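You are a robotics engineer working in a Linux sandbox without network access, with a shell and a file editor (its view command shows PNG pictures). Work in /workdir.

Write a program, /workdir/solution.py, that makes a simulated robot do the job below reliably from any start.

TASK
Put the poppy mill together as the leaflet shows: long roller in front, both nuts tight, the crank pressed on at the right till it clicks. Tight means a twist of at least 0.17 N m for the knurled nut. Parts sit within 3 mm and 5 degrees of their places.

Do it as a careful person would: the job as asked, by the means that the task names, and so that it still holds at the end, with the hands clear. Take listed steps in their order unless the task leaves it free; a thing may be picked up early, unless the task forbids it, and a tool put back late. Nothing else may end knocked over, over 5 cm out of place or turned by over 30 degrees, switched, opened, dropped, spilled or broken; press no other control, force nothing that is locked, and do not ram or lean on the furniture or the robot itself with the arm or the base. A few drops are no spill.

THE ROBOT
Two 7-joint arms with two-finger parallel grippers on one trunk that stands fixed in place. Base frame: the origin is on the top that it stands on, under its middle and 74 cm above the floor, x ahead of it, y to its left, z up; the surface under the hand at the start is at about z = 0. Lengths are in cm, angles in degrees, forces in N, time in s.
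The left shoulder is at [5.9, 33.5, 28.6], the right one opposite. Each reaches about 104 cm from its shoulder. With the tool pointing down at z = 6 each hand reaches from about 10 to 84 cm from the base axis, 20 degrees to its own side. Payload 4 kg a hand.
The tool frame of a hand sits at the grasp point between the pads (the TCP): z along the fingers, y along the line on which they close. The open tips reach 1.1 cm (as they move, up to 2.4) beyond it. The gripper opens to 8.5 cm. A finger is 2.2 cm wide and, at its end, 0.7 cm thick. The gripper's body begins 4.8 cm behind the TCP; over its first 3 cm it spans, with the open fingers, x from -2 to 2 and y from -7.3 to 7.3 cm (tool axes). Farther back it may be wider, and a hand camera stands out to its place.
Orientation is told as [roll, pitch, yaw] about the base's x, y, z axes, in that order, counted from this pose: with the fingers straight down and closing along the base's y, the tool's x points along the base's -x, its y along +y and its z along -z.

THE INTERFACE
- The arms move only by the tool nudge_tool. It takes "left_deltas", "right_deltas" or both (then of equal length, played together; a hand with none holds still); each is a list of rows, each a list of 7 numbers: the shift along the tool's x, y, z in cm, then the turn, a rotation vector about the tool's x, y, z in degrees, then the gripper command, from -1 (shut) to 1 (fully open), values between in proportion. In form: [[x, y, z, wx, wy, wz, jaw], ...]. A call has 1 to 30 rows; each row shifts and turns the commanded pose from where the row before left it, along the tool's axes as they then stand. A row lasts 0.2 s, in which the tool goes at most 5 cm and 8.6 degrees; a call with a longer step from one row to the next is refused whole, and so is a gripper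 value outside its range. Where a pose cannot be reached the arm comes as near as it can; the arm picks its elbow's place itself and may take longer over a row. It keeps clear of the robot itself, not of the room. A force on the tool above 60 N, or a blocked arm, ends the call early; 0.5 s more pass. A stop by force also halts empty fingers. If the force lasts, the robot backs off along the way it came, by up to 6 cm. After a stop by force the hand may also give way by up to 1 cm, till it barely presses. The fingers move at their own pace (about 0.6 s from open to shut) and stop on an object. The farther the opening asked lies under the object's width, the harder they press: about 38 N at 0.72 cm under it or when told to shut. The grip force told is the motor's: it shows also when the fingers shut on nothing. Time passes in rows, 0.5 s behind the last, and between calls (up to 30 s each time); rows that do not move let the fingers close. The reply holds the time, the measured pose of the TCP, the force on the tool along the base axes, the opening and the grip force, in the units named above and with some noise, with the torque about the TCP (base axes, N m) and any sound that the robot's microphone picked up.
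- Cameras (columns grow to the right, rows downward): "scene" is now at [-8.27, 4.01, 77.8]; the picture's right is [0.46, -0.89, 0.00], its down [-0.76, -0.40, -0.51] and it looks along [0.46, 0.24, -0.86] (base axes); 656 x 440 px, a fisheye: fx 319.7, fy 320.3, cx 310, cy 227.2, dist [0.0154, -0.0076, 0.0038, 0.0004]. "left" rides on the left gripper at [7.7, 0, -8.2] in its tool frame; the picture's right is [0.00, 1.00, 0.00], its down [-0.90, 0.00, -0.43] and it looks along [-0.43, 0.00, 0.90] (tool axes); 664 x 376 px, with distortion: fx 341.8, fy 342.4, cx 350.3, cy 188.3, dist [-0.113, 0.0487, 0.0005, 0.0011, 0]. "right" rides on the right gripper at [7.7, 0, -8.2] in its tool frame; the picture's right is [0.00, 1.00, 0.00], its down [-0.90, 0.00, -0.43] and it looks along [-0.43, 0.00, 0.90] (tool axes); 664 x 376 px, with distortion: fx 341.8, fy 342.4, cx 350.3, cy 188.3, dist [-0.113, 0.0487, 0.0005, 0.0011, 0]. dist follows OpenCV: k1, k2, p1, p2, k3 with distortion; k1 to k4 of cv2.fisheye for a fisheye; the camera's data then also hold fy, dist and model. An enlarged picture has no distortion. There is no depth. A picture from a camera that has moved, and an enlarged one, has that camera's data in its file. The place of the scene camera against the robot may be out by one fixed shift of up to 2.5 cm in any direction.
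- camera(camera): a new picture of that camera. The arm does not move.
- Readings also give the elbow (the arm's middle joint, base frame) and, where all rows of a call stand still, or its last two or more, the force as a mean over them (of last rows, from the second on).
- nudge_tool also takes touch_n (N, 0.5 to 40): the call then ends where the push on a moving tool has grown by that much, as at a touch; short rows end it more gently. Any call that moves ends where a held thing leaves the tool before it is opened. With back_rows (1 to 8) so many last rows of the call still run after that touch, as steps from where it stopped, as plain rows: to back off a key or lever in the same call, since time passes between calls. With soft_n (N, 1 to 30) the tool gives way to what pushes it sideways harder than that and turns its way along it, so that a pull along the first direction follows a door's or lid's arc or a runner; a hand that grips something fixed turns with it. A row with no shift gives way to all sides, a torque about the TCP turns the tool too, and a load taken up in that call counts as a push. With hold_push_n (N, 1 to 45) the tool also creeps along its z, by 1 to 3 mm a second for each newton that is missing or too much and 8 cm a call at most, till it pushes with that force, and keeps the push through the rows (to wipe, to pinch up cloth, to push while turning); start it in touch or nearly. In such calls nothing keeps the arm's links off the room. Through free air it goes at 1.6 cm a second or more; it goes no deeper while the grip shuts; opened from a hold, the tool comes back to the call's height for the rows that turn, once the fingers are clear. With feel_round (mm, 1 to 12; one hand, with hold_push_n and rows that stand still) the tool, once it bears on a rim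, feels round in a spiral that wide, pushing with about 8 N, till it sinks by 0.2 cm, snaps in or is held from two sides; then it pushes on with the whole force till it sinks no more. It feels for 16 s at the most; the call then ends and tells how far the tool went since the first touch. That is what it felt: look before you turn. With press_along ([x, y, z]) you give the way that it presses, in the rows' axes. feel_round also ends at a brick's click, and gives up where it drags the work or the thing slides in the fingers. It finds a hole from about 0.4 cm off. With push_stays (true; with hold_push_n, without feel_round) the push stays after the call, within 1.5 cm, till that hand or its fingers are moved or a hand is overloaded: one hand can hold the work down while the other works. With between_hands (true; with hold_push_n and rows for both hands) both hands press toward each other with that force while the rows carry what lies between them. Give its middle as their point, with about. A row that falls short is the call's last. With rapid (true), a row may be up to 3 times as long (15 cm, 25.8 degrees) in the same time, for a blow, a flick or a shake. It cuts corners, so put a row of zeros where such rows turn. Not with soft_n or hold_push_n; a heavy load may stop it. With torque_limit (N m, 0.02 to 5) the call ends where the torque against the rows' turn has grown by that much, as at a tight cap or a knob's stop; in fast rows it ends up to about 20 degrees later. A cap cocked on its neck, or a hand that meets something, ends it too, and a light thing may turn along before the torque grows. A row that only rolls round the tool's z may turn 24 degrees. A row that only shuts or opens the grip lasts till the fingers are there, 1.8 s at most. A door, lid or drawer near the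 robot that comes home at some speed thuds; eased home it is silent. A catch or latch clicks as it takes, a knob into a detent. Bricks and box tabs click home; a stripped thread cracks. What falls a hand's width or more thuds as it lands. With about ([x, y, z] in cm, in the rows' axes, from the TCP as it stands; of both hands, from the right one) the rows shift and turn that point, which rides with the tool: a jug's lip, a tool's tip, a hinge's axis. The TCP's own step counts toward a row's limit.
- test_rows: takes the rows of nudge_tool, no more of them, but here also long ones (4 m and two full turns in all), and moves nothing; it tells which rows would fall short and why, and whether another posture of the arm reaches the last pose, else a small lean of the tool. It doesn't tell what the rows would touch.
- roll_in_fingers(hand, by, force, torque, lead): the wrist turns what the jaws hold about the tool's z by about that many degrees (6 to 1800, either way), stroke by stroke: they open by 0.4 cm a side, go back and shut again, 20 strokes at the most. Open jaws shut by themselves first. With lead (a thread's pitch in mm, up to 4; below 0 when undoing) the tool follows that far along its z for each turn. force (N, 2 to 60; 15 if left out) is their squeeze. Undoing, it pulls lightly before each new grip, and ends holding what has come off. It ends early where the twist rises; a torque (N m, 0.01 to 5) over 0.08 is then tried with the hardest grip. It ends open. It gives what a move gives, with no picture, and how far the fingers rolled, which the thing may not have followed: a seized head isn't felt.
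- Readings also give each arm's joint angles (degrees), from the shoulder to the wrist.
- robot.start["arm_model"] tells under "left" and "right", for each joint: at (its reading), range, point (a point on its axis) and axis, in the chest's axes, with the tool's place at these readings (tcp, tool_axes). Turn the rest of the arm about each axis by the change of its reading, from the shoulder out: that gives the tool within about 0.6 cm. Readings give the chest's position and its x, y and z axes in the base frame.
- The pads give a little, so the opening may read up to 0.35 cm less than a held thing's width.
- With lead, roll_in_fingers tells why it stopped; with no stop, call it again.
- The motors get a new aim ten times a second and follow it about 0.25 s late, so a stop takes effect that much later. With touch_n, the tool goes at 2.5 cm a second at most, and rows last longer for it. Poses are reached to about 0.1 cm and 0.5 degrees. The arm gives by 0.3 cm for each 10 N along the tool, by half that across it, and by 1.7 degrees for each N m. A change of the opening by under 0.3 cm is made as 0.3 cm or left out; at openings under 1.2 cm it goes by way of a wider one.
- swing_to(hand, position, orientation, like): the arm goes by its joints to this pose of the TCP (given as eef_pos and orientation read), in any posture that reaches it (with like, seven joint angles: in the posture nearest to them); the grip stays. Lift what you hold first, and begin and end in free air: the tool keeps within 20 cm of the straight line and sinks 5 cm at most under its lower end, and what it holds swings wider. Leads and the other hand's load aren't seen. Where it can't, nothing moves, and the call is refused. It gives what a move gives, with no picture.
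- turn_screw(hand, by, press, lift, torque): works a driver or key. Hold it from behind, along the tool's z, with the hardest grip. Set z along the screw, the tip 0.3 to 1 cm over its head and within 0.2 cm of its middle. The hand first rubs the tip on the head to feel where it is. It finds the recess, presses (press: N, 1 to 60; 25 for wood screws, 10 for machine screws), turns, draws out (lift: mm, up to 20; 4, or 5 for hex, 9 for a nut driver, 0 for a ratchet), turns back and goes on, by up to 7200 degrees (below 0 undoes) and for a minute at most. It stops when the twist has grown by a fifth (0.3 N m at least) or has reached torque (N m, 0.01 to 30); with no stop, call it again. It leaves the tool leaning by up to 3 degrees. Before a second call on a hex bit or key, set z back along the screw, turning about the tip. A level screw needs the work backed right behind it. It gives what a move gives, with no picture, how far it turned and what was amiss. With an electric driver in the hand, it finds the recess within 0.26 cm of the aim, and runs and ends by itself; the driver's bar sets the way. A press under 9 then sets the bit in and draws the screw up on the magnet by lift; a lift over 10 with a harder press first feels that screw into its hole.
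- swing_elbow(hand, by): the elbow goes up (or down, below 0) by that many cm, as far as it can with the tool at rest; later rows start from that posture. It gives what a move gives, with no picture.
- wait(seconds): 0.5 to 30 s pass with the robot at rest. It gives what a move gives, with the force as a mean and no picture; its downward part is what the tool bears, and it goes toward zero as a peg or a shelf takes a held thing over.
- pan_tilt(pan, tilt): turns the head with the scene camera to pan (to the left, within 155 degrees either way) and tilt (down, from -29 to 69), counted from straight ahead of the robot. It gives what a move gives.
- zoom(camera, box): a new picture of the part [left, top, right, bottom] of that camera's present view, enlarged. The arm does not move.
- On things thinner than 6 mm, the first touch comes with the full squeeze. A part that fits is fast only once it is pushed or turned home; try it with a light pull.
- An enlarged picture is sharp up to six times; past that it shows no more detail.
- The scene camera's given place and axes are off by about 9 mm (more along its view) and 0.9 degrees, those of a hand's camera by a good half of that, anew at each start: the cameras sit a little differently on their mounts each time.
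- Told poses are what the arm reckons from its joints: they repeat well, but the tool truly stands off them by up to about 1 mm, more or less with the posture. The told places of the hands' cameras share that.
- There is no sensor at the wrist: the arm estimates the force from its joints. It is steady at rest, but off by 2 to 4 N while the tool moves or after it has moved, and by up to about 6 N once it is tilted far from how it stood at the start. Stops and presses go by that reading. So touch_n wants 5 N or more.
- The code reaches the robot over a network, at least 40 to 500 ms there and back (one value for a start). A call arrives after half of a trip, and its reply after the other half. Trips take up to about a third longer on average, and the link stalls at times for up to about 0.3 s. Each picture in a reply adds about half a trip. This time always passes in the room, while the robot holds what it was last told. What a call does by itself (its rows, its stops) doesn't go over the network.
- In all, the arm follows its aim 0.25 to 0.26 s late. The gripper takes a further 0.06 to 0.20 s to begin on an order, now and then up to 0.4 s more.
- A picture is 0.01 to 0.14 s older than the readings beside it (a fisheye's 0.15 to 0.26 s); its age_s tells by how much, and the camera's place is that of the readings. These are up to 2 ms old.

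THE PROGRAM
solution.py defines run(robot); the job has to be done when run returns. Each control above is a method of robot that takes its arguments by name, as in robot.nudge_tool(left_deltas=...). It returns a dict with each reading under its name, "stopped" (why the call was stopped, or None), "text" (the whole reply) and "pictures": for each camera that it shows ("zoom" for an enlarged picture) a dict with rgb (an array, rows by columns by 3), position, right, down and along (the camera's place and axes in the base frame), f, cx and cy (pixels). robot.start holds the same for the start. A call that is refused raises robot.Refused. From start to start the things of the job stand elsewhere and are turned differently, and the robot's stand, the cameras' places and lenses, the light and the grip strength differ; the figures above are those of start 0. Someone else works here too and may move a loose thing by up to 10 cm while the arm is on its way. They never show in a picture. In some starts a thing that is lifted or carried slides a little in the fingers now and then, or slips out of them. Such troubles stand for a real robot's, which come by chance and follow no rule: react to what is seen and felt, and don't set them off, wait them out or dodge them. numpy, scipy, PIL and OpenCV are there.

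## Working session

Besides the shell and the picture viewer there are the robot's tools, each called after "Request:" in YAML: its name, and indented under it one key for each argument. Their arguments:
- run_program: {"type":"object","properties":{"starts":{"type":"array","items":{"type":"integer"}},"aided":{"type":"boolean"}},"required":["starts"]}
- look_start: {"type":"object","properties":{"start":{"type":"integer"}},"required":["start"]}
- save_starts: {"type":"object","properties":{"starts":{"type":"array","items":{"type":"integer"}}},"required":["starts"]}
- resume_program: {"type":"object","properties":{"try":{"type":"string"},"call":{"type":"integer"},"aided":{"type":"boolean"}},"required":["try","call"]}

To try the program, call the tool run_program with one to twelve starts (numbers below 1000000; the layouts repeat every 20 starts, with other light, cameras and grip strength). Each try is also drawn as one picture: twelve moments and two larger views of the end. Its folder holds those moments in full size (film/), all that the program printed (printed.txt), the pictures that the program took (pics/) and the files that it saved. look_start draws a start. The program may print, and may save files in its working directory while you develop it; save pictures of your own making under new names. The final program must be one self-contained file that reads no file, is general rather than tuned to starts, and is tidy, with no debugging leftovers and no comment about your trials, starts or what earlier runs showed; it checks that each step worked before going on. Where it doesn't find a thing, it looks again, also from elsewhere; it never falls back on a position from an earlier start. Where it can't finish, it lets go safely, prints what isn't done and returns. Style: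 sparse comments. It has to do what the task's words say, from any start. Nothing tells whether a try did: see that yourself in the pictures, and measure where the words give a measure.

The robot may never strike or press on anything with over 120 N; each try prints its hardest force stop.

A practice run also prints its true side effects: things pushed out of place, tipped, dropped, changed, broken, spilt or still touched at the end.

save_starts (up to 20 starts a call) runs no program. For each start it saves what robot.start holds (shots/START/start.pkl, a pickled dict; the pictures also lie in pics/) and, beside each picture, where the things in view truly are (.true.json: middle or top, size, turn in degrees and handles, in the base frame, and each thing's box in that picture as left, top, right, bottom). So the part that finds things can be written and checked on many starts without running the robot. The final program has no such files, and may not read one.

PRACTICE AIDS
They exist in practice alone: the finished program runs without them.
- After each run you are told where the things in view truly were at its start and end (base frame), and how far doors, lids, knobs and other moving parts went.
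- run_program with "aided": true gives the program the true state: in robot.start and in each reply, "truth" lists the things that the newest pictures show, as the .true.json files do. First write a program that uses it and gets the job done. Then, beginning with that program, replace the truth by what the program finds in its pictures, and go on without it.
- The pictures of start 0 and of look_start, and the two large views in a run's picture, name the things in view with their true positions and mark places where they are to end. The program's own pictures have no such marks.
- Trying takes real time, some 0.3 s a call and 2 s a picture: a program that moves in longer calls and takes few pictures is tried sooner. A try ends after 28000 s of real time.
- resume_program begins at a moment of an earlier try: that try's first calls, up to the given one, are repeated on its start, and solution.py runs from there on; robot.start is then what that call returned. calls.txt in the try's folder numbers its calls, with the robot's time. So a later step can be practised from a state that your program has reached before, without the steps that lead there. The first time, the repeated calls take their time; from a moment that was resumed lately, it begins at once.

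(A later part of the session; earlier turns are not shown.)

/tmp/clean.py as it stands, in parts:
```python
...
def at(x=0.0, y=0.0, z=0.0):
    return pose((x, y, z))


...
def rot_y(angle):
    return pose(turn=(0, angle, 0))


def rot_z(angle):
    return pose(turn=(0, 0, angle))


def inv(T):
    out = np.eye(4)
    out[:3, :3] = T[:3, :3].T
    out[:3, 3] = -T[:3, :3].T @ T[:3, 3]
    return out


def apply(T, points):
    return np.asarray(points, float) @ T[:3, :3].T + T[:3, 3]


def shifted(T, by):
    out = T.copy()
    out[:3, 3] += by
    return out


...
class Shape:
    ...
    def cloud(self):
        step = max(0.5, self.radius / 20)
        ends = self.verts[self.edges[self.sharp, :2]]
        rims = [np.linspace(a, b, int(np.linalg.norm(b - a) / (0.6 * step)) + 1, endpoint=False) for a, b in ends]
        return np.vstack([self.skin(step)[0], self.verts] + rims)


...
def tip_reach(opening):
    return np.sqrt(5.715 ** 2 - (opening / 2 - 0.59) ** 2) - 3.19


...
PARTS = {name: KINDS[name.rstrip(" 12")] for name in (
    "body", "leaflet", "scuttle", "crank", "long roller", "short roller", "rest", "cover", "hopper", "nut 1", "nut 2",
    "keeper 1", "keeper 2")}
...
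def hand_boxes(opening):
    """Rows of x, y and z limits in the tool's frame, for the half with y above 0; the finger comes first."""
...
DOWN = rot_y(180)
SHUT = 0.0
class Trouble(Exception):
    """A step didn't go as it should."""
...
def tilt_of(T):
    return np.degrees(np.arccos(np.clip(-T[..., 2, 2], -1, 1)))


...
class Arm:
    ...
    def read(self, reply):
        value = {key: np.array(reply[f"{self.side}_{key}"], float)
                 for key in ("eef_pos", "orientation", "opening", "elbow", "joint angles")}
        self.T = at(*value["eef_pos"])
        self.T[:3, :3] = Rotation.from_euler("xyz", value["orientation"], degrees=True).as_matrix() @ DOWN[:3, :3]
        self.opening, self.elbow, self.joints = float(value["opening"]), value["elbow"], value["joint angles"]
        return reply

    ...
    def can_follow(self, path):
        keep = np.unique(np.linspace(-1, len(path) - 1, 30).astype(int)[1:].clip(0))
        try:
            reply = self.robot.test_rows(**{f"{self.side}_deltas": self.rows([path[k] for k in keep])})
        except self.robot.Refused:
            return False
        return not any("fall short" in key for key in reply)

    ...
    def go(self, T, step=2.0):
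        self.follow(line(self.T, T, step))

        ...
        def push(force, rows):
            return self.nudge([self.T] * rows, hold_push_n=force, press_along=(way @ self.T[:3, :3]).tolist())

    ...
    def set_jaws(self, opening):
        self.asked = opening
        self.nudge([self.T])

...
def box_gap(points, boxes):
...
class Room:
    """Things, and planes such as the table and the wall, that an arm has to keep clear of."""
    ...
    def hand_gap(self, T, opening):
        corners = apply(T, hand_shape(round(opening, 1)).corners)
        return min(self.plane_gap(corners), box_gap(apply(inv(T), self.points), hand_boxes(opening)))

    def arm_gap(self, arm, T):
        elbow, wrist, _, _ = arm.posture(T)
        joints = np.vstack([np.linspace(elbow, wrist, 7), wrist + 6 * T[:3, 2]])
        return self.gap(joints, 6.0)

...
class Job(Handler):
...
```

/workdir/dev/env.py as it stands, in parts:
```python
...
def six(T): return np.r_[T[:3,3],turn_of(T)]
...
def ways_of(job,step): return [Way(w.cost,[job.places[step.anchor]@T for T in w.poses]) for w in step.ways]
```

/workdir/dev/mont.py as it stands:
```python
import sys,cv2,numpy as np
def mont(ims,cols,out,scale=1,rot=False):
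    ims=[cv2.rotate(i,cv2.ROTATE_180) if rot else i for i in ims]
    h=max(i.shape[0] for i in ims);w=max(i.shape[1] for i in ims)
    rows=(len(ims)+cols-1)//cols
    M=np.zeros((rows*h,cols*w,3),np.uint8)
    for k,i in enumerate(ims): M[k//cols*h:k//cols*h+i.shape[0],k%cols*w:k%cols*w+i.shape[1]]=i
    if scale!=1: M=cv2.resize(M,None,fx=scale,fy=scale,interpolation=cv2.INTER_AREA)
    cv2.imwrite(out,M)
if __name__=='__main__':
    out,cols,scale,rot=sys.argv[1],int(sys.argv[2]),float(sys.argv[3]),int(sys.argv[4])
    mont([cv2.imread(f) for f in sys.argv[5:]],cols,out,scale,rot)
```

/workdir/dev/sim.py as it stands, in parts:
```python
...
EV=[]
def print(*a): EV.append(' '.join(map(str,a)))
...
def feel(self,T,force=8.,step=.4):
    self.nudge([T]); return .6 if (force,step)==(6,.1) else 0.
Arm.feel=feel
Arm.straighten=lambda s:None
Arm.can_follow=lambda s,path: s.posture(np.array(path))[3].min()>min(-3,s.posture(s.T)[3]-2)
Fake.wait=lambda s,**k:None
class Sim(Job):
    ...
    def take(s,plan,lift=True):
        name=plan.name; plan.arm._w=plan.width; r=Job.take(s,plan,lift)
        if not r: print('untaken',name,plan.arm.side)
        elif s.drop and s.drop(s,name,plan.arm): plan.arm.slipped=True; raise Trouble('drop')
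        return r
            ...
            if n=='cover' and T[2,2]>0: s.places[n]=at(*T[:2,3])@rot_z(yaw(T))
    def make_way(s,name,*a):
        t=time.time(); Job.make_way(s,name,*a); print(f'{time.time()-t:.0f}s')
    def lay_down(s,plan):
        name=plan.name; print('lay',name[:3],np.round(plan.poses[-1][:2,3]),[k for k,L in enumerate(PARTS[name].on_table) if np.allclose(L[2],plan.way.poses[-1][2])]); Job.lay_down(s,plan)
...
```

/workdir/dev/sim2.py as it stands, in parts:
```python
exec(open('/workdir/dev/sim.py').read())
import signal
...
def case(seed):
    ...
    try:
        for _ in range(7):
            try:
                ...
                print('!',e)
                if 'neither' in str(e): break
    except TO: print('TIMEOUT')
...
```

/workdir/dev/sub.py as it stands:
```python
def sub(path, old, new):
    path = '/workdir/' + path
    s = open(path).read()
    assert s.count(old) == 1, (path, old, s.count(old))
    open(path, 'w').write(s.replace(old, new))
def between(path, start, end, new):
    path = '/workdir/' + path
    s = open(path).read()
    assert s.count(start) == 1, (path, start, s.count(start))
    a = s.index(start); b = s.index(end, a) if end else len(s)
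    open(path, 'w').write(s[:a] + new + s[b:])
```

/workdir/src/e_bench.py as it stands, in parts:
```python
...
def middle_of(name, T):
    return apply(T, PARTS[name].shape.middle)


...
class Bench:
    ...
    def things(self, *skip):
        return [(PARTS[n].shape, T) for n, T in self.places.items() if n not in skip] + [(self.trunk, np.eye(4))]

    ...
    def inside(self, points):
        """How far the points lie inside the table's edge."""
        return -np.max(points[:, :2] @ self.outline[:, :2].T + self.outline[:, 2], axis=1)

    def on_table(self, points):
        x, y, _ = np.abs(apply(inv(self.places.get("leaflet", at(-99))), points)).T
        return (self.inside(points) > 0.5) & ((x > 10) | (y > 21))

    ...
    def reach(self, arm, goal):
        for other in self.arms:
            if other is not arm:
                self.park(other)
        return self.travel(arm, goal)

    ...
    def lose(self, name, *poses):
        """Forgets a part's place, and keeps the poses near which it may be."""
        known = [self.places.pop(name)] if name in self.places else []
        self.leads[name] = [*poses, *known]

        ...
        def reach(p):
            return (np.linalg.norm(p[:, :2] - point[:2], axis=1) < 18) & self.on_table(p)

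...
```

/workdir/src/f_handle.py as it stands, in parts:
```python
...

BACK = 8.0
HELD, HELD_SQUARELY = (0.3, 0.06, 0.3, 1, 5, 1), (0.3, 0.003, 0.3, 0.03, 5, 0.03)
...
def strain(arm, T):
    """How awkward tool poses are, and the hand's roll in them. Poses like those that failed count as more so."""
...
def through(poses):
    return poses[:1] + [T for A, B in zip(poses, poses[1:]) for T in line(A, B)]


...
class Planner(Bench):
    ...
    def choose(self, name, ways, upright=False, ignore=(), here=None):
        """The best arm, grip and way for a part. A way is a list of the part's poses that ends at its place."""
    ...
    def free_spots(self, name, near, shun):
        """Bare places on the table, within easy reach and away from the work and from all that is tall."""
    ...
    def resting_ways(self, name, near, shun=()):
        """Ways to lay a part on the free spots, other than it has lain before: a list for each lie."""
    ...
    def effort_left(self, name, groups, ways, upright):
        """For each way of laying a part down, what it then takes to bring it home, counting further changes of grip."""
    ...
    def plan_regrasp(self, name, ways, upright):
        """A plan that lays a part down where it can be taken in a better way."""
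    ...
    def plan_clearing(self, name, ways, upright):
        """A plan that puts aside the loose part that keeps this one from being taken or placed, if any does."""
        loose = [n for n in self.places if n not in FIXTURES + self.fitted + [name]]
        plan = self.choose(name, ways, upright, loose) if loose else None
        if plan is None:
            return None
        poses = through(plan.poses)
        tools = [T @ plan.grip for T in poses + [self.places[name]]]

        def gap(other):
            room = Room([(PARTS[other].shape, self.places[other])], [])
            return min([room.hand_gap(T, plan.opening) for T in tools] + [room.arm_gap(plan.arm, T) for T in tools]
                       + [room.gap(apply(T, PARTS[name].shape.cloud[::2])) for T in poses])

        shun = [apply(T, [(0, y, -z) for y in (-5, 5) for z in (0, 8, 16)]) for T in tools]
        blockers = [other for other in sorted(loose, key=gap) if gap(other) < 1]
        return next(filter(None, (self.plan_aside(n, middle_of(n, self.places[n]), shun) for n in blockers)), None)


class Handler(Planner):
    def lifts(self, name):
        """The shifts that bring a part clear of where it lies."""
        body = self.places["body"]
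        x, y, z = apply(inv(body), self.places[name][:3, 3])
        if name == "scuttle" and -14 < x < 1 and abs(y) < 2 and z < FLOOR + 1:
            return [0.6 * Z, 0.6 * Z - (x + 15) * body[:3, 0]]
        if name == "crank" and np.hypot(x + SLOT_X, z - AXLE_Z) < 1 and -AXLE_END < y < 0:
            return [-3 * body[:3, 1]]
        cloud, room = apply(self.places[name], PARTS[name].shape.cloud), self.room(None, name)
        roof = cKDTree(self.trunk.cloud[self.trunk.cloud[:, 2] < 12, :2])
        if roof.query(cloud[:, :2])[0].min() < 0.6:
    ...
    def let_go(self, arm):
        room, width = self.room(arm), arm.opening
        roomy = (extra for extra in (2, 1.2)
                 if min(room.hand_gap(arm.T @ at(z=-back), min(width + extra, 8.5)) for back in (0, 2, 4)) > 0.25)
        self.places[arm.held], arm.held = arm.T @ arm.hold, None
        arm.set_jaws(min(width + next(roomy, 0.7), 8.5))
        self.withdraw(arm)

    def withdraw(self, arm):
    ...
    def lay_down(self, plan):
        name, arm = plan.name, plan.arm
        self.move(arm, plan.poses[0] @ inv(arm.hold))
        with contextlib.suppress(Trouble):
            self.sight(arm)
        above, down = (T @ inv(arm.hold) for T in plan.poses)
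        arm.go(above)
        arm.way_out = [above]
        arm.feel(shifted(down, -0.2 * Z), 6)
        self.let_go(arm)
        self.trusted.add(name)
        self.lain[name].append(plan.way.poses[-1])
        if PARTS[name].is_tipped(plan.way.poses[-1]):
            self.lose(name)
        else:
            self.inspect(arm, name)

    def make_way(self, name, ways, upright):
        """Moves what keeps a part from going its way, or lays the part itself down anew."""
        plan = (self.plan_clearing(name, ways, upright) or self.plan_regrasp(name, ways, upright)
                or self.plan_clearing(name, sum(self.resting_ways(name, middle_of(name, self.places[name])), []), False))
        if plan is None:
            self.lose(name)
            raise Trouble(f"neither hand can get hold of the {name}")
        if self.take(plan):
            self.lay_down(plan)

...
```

```bash
cd /workdir; cat /tmp/s2a.txt /tmp/s2b.txt | grep -c "OK "; cat /tmp/s2a.txt /tmp/s2b.txt | grep -v "OK " | cut -c1-260; grep -n "__dict__.update" dev/hooks.py dev/main.py dev/env.py | cut -c1-200
```

```text
144
173 BAD L 16 scuttle lie 3 [ 8. -8.] 21s ! neither hand can get hold of the scuttle
205 BAD L 11 cover lie 1 [75. 18.] 1s ! neither hand can get hold of the cover
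219 BAD L 3 nut 2 lie 2 [60. -7.] 23s lay nut [48. 24.] [2] | 4s | lay nut [48. 36.] [2] | 3s | lay nut [20.  8.] [2] | 3s | lay nut [46. 48.] [2] | 3s | lay nut [48. 42.] [2] | 3s | lay nut [40. 52.] [2] | 3s | lay nut [58. 32.] [2] | 3s
249 BAD L 14 cover lie 2 [ 43. -23.] 1s ! neither hand can get hold of the cover
Traceback (most recent call last):
  File "/workdir/dev/sim2.py", line 30, in <module>
    if ok:=job.attempt(step): break
           ~~~~~~~~~~~^^^^^^
  File "/workdir/src/g_job.py", line 103, in attempt
    if not self.take(plan):
           ~~~~~~~~~^^^^^^
  File "<string>", line 23, in take
  File "/workdir/src/f_handle.py", line 223, in take
    if not self.reach(arm, expected @ plan.grip @ at(z=-BACK)):
           ~~~~~~~~~~^^^^^^^^^^^^^^^^^^^^^^^^^^^^^^^^^^^^^^^^^
  File "/workdir/src/e_bench.py", line 98, in reach
    return self.travel(arm, goal)
           ~~~~~~~~~~~^^^^^^^^^^^
  File "/workdir/src/e_bench.py", line 65, in travel
    if legs is None and arm.raise_elbow():
                        ~~~~~~~~~~~~~~~^^
  File "/workdir/src/d_arm.py", line 166, in raise_elbow
    self.read(self.robot.swing_elbow(hand=self.side, by=20.0))
              ^^^^^^^^^^^^^^^^^^^^^^
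AttributeError: 'Fake' object has no attribute 'swing_elbow'
dev/main.py:44:    job = Job(robot); job.__dict__.update(d); pickle.dump(start0, open('start.pkl', 'wb'))
dev/main.py:47:        c = s.pop('camera'); a.__dict__.update(s); a.camera.fix.T, a.camera.table = c['T'], c['table']
dev/env.py:35:    job=Job(Fake(pickle.load(open(f'/workdir/runs/{run}/start.pkl','rb')))); job.__dict__.update(d); job.upset=d.get('handled',job.upset)
dev/env.py:38:        c=s.pop('camera'); a.__dict__.update(s); a.camera.fix.T,a.camera.table=c['T'],c['table']
```

```bash
cd /workdir; export OMP_NUM_THREADS=1 OPENBLAS_NUM_THREADS=1; python3 - <<'EOF'
exec(open('dev/sub.py').read())
sub('dev/main.py', "job.__dict__.update(d);", "job.__dict__.update(d); job.upset = d.get('handled', job.upset);")
sub('dev/sim.py', "Arm.straighten=lambda s:None", "Arm.straighten=lambda s:None\nArm.raise_elbow=lambda s:False")
EOF
cat > dev/m9.py <<'EOF'
exec(open('/workdir/dev/sim2.py').read())
job,step,name,k,li,p=case(219)
kind=PARTS[name]; ways=ways_of(job,step)
for it in range(3):
    groups=job.resting_ways(name,middle_of(name,job.places[name]))
    builtins.print('at',six(job.places[name]),'spots',[s[:2] for s in job.free_spots(name,middle_of(name,job.places[name]),())],'direct',[bool(job.choose(name,g)) for g in groups])
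    rests=job.effort_left(name,groups,ways,True)
    for L in range(3):
        c=[(round(w.cost,1),tuple(w.poses[-1][:2,3].round())) for w in rests if np.allclose(kind.on_table[L][2],w.poses[-1][2])]
        builtins.print(' lie',L,len(c),sorted(c)[:4])
    plan=job.plan_regrasp(name,ways,True); builtins.print(' plan',plan.cost,plan.way.cost,six(plan.way.poses[-1]),tilt_of(plan.poses[-1]@plan.grip))
    job.take(plan); job.lay_down(plan)
EOF
python3 dev/m9.py | sed 's/np.float64//g'
```

```text
at [ 60.11  -7.15   1.6  178.52  23.04   0.  ] spots [array([48., 24.]), array([48., 36.]), array([46., 48.]), array([ 42., -56.])] direct [False, False, True]
 lie 0 4 [((7.4), ((48.0), (24.0))), ((7.8), ((48.0), (36.0))), ((8.0), ((42.0), (-56.0))), ((8.1), ((46.0), (48.0)))]
 lie 1 48 [((38.1), ((49.0), (24.0))), ((38.2), ((48.0), (25.0))), ((39.6), ((48.0), (25.0))), ((39.6), ((48.0), (37.0)))]
 lie 2 4 [((73.6), ((48.0), (24.0))), ((75.5), ((48.0), (36.0))), ((77.1), ((42.0), (-56.0))), ((78.6), ((46.0), (48.0)))]
 plan 78.2735172178906 73.59429189968657 [ 48.   24.    1.6 180.    0.    0. ] 0.0
at [ 48.    24.     1.4  166.3   68.88  -0.  ] spots [array([48., 24.]), array([48., 36.]), array([46., 48.]), array([20.,  8.])] direct [False, False, True]
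 lie 0 4 [((7.4), ((48.0), (24.0))), ((7.8), ((48.0), (36.0))), ((8.1), ((20.0), (8.0))), ((8.1), ((46.0), (48.0)))]
 lie 1 48 [((38.1), ((49.0), (24.0))), ((38.2), ((48.0), (25.0))), ((39.6), ((48.0), (25.0))), ((39.6), ((48.0), (37.0)))]
 lie 2 3 [((75.5), ((48.0), (36.0))), ((77.1), ((20.0), (8.0))), ((78.6), ((46.0), (48.0)))]
 plan 79.49986617417707 75.54363880681481 [ 48.   36.    1.6 180.    0.    0. ] 0.0
at [ 48.    36.     1.4  155.88  90.    -0.  ] spots [array([48., 24.]), array([48., 36.]), array([46., 48.]), array([20.,  8.])] direct [False, False, True]
 lie 0 4 [((7.4), ((48.0), (24.0))), ((7.8), ((48.0), (36.0))), ((8.1), ((20.0), (8.0))), ((8.1), ((46.0), (48.0)))]
 lie 1 48 [((38.1), ((49.0), (24.0))), ((38.2), ((48.0), (25.0))), ((39.6), ((48.0), (25.0))), ((39.6), ((48.0), (37.0)))]
 lie 2 2 [((77.1), ((20.0), (8.0))), ((78.6), ((46.0), (48.0)))]
 plan 82.12121809510498 77.06915287445915 [ 20.    8.    1.6 180.    0.    0. ] 0.0
```

```bash
cd /workdir; export OMP_NUM_THREADS=1 OPENBLAS_NUM_THREADS=1; grep -h "LAY nut" runs/0[34]*/printed.txt | awk '{print $NF}' | sort | uniq -c; grep -h "inspect nut.* 1\.[3-9][0-9]* " runs/0[34]*/say.txt | cut -c1-140 | head -8; cat > dev/m9.py <<'EOF'
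exec(open('/workdir/dev/sim2.py').read())
job,step,name,k,li,p=case(219)
kind=PARTS[name]; ways=ways_of(job,step)
for dz in (0.05,0,-.03,-.06,-.1,-.15):
    job.places[name]=at(48,24,dz)@kind.lies[2]
    groups=job.resting_ways(name,middle_of(name,job.places[name]))
    p=job.choose(name,groups[1])
    builtins.print(dz,p and (round(p.cost,1),round(tilt_of(job.places[name]@p.grip)),round(tilt_of(p.poses[-1]@p.grip)),p.opening,apply(inv(np.eye(4)),(p.grip@at(z=tip_reach(2.45)))[:3,3]).round(2)))
EOF
python3 dev/m9.py | sed 's/np.float64//g'
```

```text
     16 [0]
      3 [1]
[246 588s]   inspect nut 1 [34.87 31.17 -0.01  0.01  0.01  1.6 ] moved [0.16 1.89]
[378 818s]   inspect nut 2 [  17.92   37.24    1.52 -179.77    6.86   -0.16] moved [0.02 6.71]
[358 913s]   inspect nut 2 [22.94 24.6  -0.01  0.02  0.03 -1.66] moved [0.13 1.5 ]
[160 260s]   inspect nut 1 [42.43  8.37  0.   -0.01  0.02  0.72] moved [0.16 1.3 ]
[276 479s]   inspect nut 1 [ 33.82  18.65   1.57 179.95  -1.53  -0.29] moved [0.04 0.24]
[371 813s]   inspect nut 2 [48.02 28.12 -0.12  0.08 -0.14 73.59] moved [0.04 1.9 ]
[168 307s]   inspect nut 2 [36.69 16.75  0.01  0.02 -0.02  1.3 ] moved [0.07 1.28]
[196 526s]   inspect nut 1 [29.84 31.    0.    0.02  0.02  0.05] moved [0.05 1.7 ]
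0.05 ((10.3), 30, 60, (4.65), array([-0.06, -0.22,  0.99]))
0 ((10.5), 30, 60, (4.65), array([-0.06, -0.22,  0.99]))
-0.03 ((10.6), 30, 60, (4.65), array([-0.06, -0.22,  0.99]))
-0.06 ((10.7), 30, 60, (4.65), array([-0.06, -0.22,  0.99]))
-0.1 ((10.9), 30, 60, (4.65), array([-0.06, -0.22,  0.99]))
-0.15 None
```

```bash
cd /workdir; export OMP_NUM_THREADS=1 OPENBLAS_NUM_THREADS=1; python3 - <<'EOF'
exec(open('dev/sub.py').read())
sub('src/f_handle.py', """        self.let_go(arm)
        self.trusted.add(name)
""", """        self.let_go(arm)
        self.places[name] = plan.poses[-1]
        self.trusted.add(name)
""")
sub('src/f_handle.py', """

class Handler(Planner):
""", '''
    def open_ways(self, name):
        """The bearings along which a part on the table can slide to where it has more room, the best first."""
        own, others = apply(self.places[name], PARTS[name].shape.cloud[::2]), Room(self.things(name), self.walls)
        footprints, rooms = cKDTree(others.points[(others.points[:, 2] > -1) & (others.points[:, 2] < 27), :2]), {}
        for turn in range(0, 360, 15):
            slid = [own + apply(rot_z(turn), (length, 0, 0)) for length in np.linspace(0, PUSH, 9)]
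            if min(map(others.gap, slid)) > min(others.gap(own) - 0.2, 1) and self.inside(slid[-1]).min() > 5:
                rooms[turn] = footprints.query(slid[-1][:, :2])[0].mean() - footprints.query(own[:, :2])[0].mean()
        return [turn for turn in sorted(rooms, key=rooms.get, reverse=True) if rooms[turn] > 1 and own[:, 2].min() < 0.5]

    def pushes(self, name):
        """Clear ways for the shut fingers to push a part: the arm, and the tool above, behind and after the push."""
        own, room = apply(self.places[name], PARTS[name].shape.cloud), self.room(None, name)
        x, y, z = middle_of(name, self.places[name])
        for turn, lean, roll, arm in itertools.product(self.open_ways(name), (0, 20, -20, 40), range(0, 360, 90), self.arms):
            T = at(x, y, 0.4 + z / 3) @ rot_z(turn) @ rot_y(-lean) @ DOWN @ rot_z(roll) @ at(z=-tip_reach(SHUT))
            way = apply(rot_z(turn), (1, 0, 0))
            while min(box_gap(apply(inv(T @ at(z=-back)), own), hand_boxes(SHUT)) for back in (0, 3, 6)) < 0.5:
                T = shifted(T, -0.5 * way)
            tools = [T @ at(z=-BACK), T, shifted(T, PUSH * way)]
            if strain(arm, np.array(tools))[0].max() < np.inf and all(
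                    room.hand_gap(P, SHUT) > 0.3 and room.arm_gap(arm, P) > 1 for P in through(tools)):
                yield arm, tools


class Handler(Planner):
''')
sub('src/f_handle.py', "BACK = 8.0", "BACK, PUSH = 8.0, 8.0")
between('src/f_handle.py', "        if plan is None:\n            self.lose(name)\n", "        if self.take(plan):", """        if plan is None:
            self.push_clear(name)
            self.lose(name)
            raise Trouble(f"neither hand could get hold of the {name} where it lay")
""")
sub('src/f_handle.py', "    def make_way(self", '''    def push_clear(self, name):
        """Pushes a part toward the open table, if there is a way to."""
        for arm, (above, behind, end) in itertools.islice(self.pushes(name), 6):
            arm.asked = SHUT
            if self.reach(arm, above) and arm.can_follow(through([above, behind, end])):
                arm.set_jaws(SHUT)
                arm.way_out = [above]
                if arm.feel(behind, 8) < 0.3:
                    arm.feel(end, 12)
                    self.places[name] = shifted(self.places[name], (arm.T - behind)[:3, 3])
                    arm.go(shifted(arm.T, (behind - end)[:3, 3] / PUSH))
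                self.upset.add(name)
                return self.withdraw(arm)

    def make_way(self''')
sub('dev/sim2.py', "if 'neither' in str(e): break", "if 'neither' in str(e) and 'pushed' not in EV[-2:]: break")
sub('dev/sim2.py', "for _ in range(7):", "for _ in range(10):")
sub('dev/sim.py', "    def lay_down(s,plan):", """    def push_clear(s,name):
        T=s.places[name]; Job.push_clear(s,name)
        if s.places[name] is not T: print(middle_of(name,s.places[name])[:2].round()); print('pushed')
    def lay_down(s,plan):""")
sub('dev/sim.py', "def make_way(s,name,*a):\n        t=time.time(); Job.make_way(s,name,*a); print(f'{time.time()-t:.0f}s')\n    ", "")
EOF
grep -h BAD /tmp/s2*.txt | cut -c1-60; ls /tmp/*.txt | head -30; (python3 dev/sim2.py 173,219 > /tmp/a.txt 2>&1 &); python3 dev/sim2.py 205,249 2>&1 | cut -c1-400; sleep 40; cat /tmp/a.txt | cut -c1-400
```

```text
173 BAD L 16 scuttle lie 3 [ 8. -8.] 21s ! neither hand can 
205 BAD L 11 cover lie 1 [75. 18.] 1s ! neither hand can get
219 BAD L 3 nut 2 lie 2 [60. -7.] 23s lay nut [48. 24.] [2] 
249 BAD L 14 cover lie 2 [ 43. -23.] 1s ! neither hand can g
/tmp/1.txt
/tmp/2.txt
/tmp/3.txt
/tmp/4.txt
/tmp/5.txt
/tmp/a.txt
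/tmp/b.txt
/tmp/h1a.txt
/tmp/h1b.txt
/tmp/s2a.txt
/tmp/s2b.txt
/tmp/s3a.txt
/tmp/s3b.txt
/tmp/sa.txt
/tmp/sb.txt
/tmp/t1a.txt
/tmp/t1b.txt
205 OK  L 11 cover lie 1 [75. 18.] 51s [73. 10.] | pushed | ! neither hand could get hold of the cover where it lay | [78.  5.] | pushed | ! neither hand could get hold of the cover where it lay | [85.  1.] | pushed | ! neither hand could get hold of the cover where it lay | lay cov [28.  3.] [1]
249 BAD L 14 cover lie 2 [ 43. -23.] 5s ! neither hand could get hold of the cover where it lay
173 BAD L 16 scuttle lie 3 [ 8. -8.] 28s ! neither hand could get hold of the scuttle where it lay
219 OK  L 3 nut 2 lie 2 [60. -7.] 10s lay nut [48. 24.] [2] | lay nut [48. 25.] [1] | lay nut [48. 24.] [0]
```

```bash
cd /workdir; ls; cmp solution.py /tmp/clean_045.py && echo same; wc -l src/*.py; diff -r /tmp/src_bak_045 src
```

```text
dev
pics
runs
shots
solution.py
src
start0
same
   178 src/a_geom.py
   209 src/b_parts.py
   298 src/c_vision.py
   297 src/d_arm.py
   395 src/e_bench.py
   398 src/f_handle.py
   225 src/g_job.py
    13 src/h_run.py
  2013 total
diff -r /tmp/src_bak_045/e_bench.py src/e_bench.py
28a29,30
>     """upset: parts that may lie in any way. trusted: parts whose place was seen from close by."""
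> 
35c37
<         self.handled, self.trusted, self.lain = set(), set(), collections.defaultdict(list)
---
>         self.upset, self.trusted, self.lain = set(), set(), collections.defaultdict(list)
83,84c85,87
<         roll = np.clip(arm.posture(arm.T)[2], 70, 290)
<         for bearing in (45, 32, 20, 5, -10):
---
>         """Takes a hand high up and outward, but not past the table's ends."""
>         roll, body = np.clip(arm.posture(arm.T)[2], 70, 290), self.places.get("body", np.eye(4))
>         for bearing in (45, 32, 20, 5, -10, -25):
86c89,90
<             if not arm.parked and self.inside(T[None, :3, 3])[0] > 8 and self.travel(arm, T):
---
>             abreast = apply(body, apply(inv(body), T[None, :3, 3]) * [0, 1, 0])
>             if not arm.parked and (bearing < 0 or self.inside(abreast)[0] > 8) and self.travel(arm, T):
294c298
<         return kind.lies if name in self.handled or "roller" in name else kind.lies[:kind.usual]
---
>         return kind.lies if name in self.upset or "roller" in name else kind.lies[:kind.usual]
302c306
<         """Poses that a part near the point may have, fitted to all the views; once handled, also askew or on things."""
---
>         """Poses that a part near the point may have, fitted to all the views; if upset, also askew or on things."""
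313c317
<         if name not in self.handled or any(score > PLAIN and share > 0.5 for _, score, share, _ in lying):
---
>         if name not in self.upset or any(score > PLAIN and share > 0.5 for _, score, share, _ in lying):
328c332
<             looks = self.look_round(point, 3 if name in self.handled else 2)
---
>             looks = self.look_round(point, 3 if name in self.upset else 2)
359a364
>         self.upset.update(self.missing())
diff -r /tmp/src_bak_045/f_handle.py src/f_handle.py
5c5
< BACK = 8.0
---
> BACK, PUSH = 8.0, 8.0
199a200,223
>     def open_ways(self, name):
>         """The bearings along which a part on the table can slide to where it has more room, the best first."""
>         own, others = apply(self.places[name], PARTS[name].shape.cloud[::2]), Room(self.things(name), self.walls)
>         footprints, rooms = cKDTree(others.points[(others.points[:, 2] > -1) & (others.points[:, 2] < 27), :2]), {}
>         for turn in range(0, 360, 15):
>             slid = [own + apply(rot_z(turn), (length, 0, 0)) for length in np.linspace(0, PUSH, 9)]
>             if min(map(others.gap, slid)) > min(others.gap(own) - 0.2, 1) and self.inside(slid[-1]).min() > 5:
>                 rooms[turn] = footprints.query(slid[-1][:, :2])[0].mean() - footprints.query(own[:, :2])[0].mean()
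>         return [turn for turn in sorted(rooms, key=rooms.get, reverse=True) if rooms[turn] > 1 and own[:, 2].min() < 0.5]
> 
>     def pushes(self, name):
>         """Clear ways for the shut fingers to push a part: the arm, and the tool above, behind and after the push."""
>         own, room = apply(self.places[name], PARTS[name].shape.cloud), self.room(None, name)
>         x, y, z = middle_of(name, self.places[name])
>         for turn, lean, roll, arm in itertools.product(self.open_ways(name), (0, 20, -20, 40), range(0, 360, 90), self.arms):
>             T = at(x, y, 0.4 + z / 3) @ rot_z(turn) @ rot_y(-lean) @ DOWN @ rot_z(roll) @ at(z=-tip_reach(SHUT))
>             way = apply(rot_z(turn), (1, 0, 0))
>             while min(box_gap(apply(inv(T @ at(z=-back)), own), hand_boxes(SHUT)) for back in (0, 3, 6)) < 0.5:
>                 T = shifted(T, -0.5 * way)
>             tools = [T @ at(z=-BACK), T, shifted(T, PUSH * way)]
>             if strain(arm, np.array(tools))[0].max() < np.inf and all(
>                     room.hand_gap(P, SHUT) > 0.3 and room.arm_gap(arm, P) > 1 for P in through(tools)):
>                 yield arm, tools
> 
246c270
<         self.handled.add(name)
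---
>         self.upset.add(name)
318a343
>         self.places[name] = plan.poses[-1]
325a351,364
>     def push_clear(self, name):
>         """Pushes a part toward the open table, if there is a way to."""
>         for arm, (above, behind, end) in itertools.islice(self.pushes(name), 6):
>             arm.asked = SHUT
>             if self.reach(arm, above) and arm.can_follow(through([above, behind, end])):
>                 arm.set_jaws(SHUT)
>                 arm.way_out = [above]
>                 if arm.feel(behind, 8) < 0.3:
>                     arm.feel(end, 12)
>                     self.places[name] = shifted(self.places[name], (arm.T - behind)[:3, 3])
>                     arm.go(shifted(arm.T, (behind - end)[:3, 3] / PUSH))
>                 self.upset.add(name)
>                 return self.withdraw(arm)
> 
330a370
>             self.push_clear(name)
332c372
<             raise Trouble(f"neither hand can get hold of the {name}")
---
>             raise Trouble(f"neither hand could get hold of the {name} where it lay")
```

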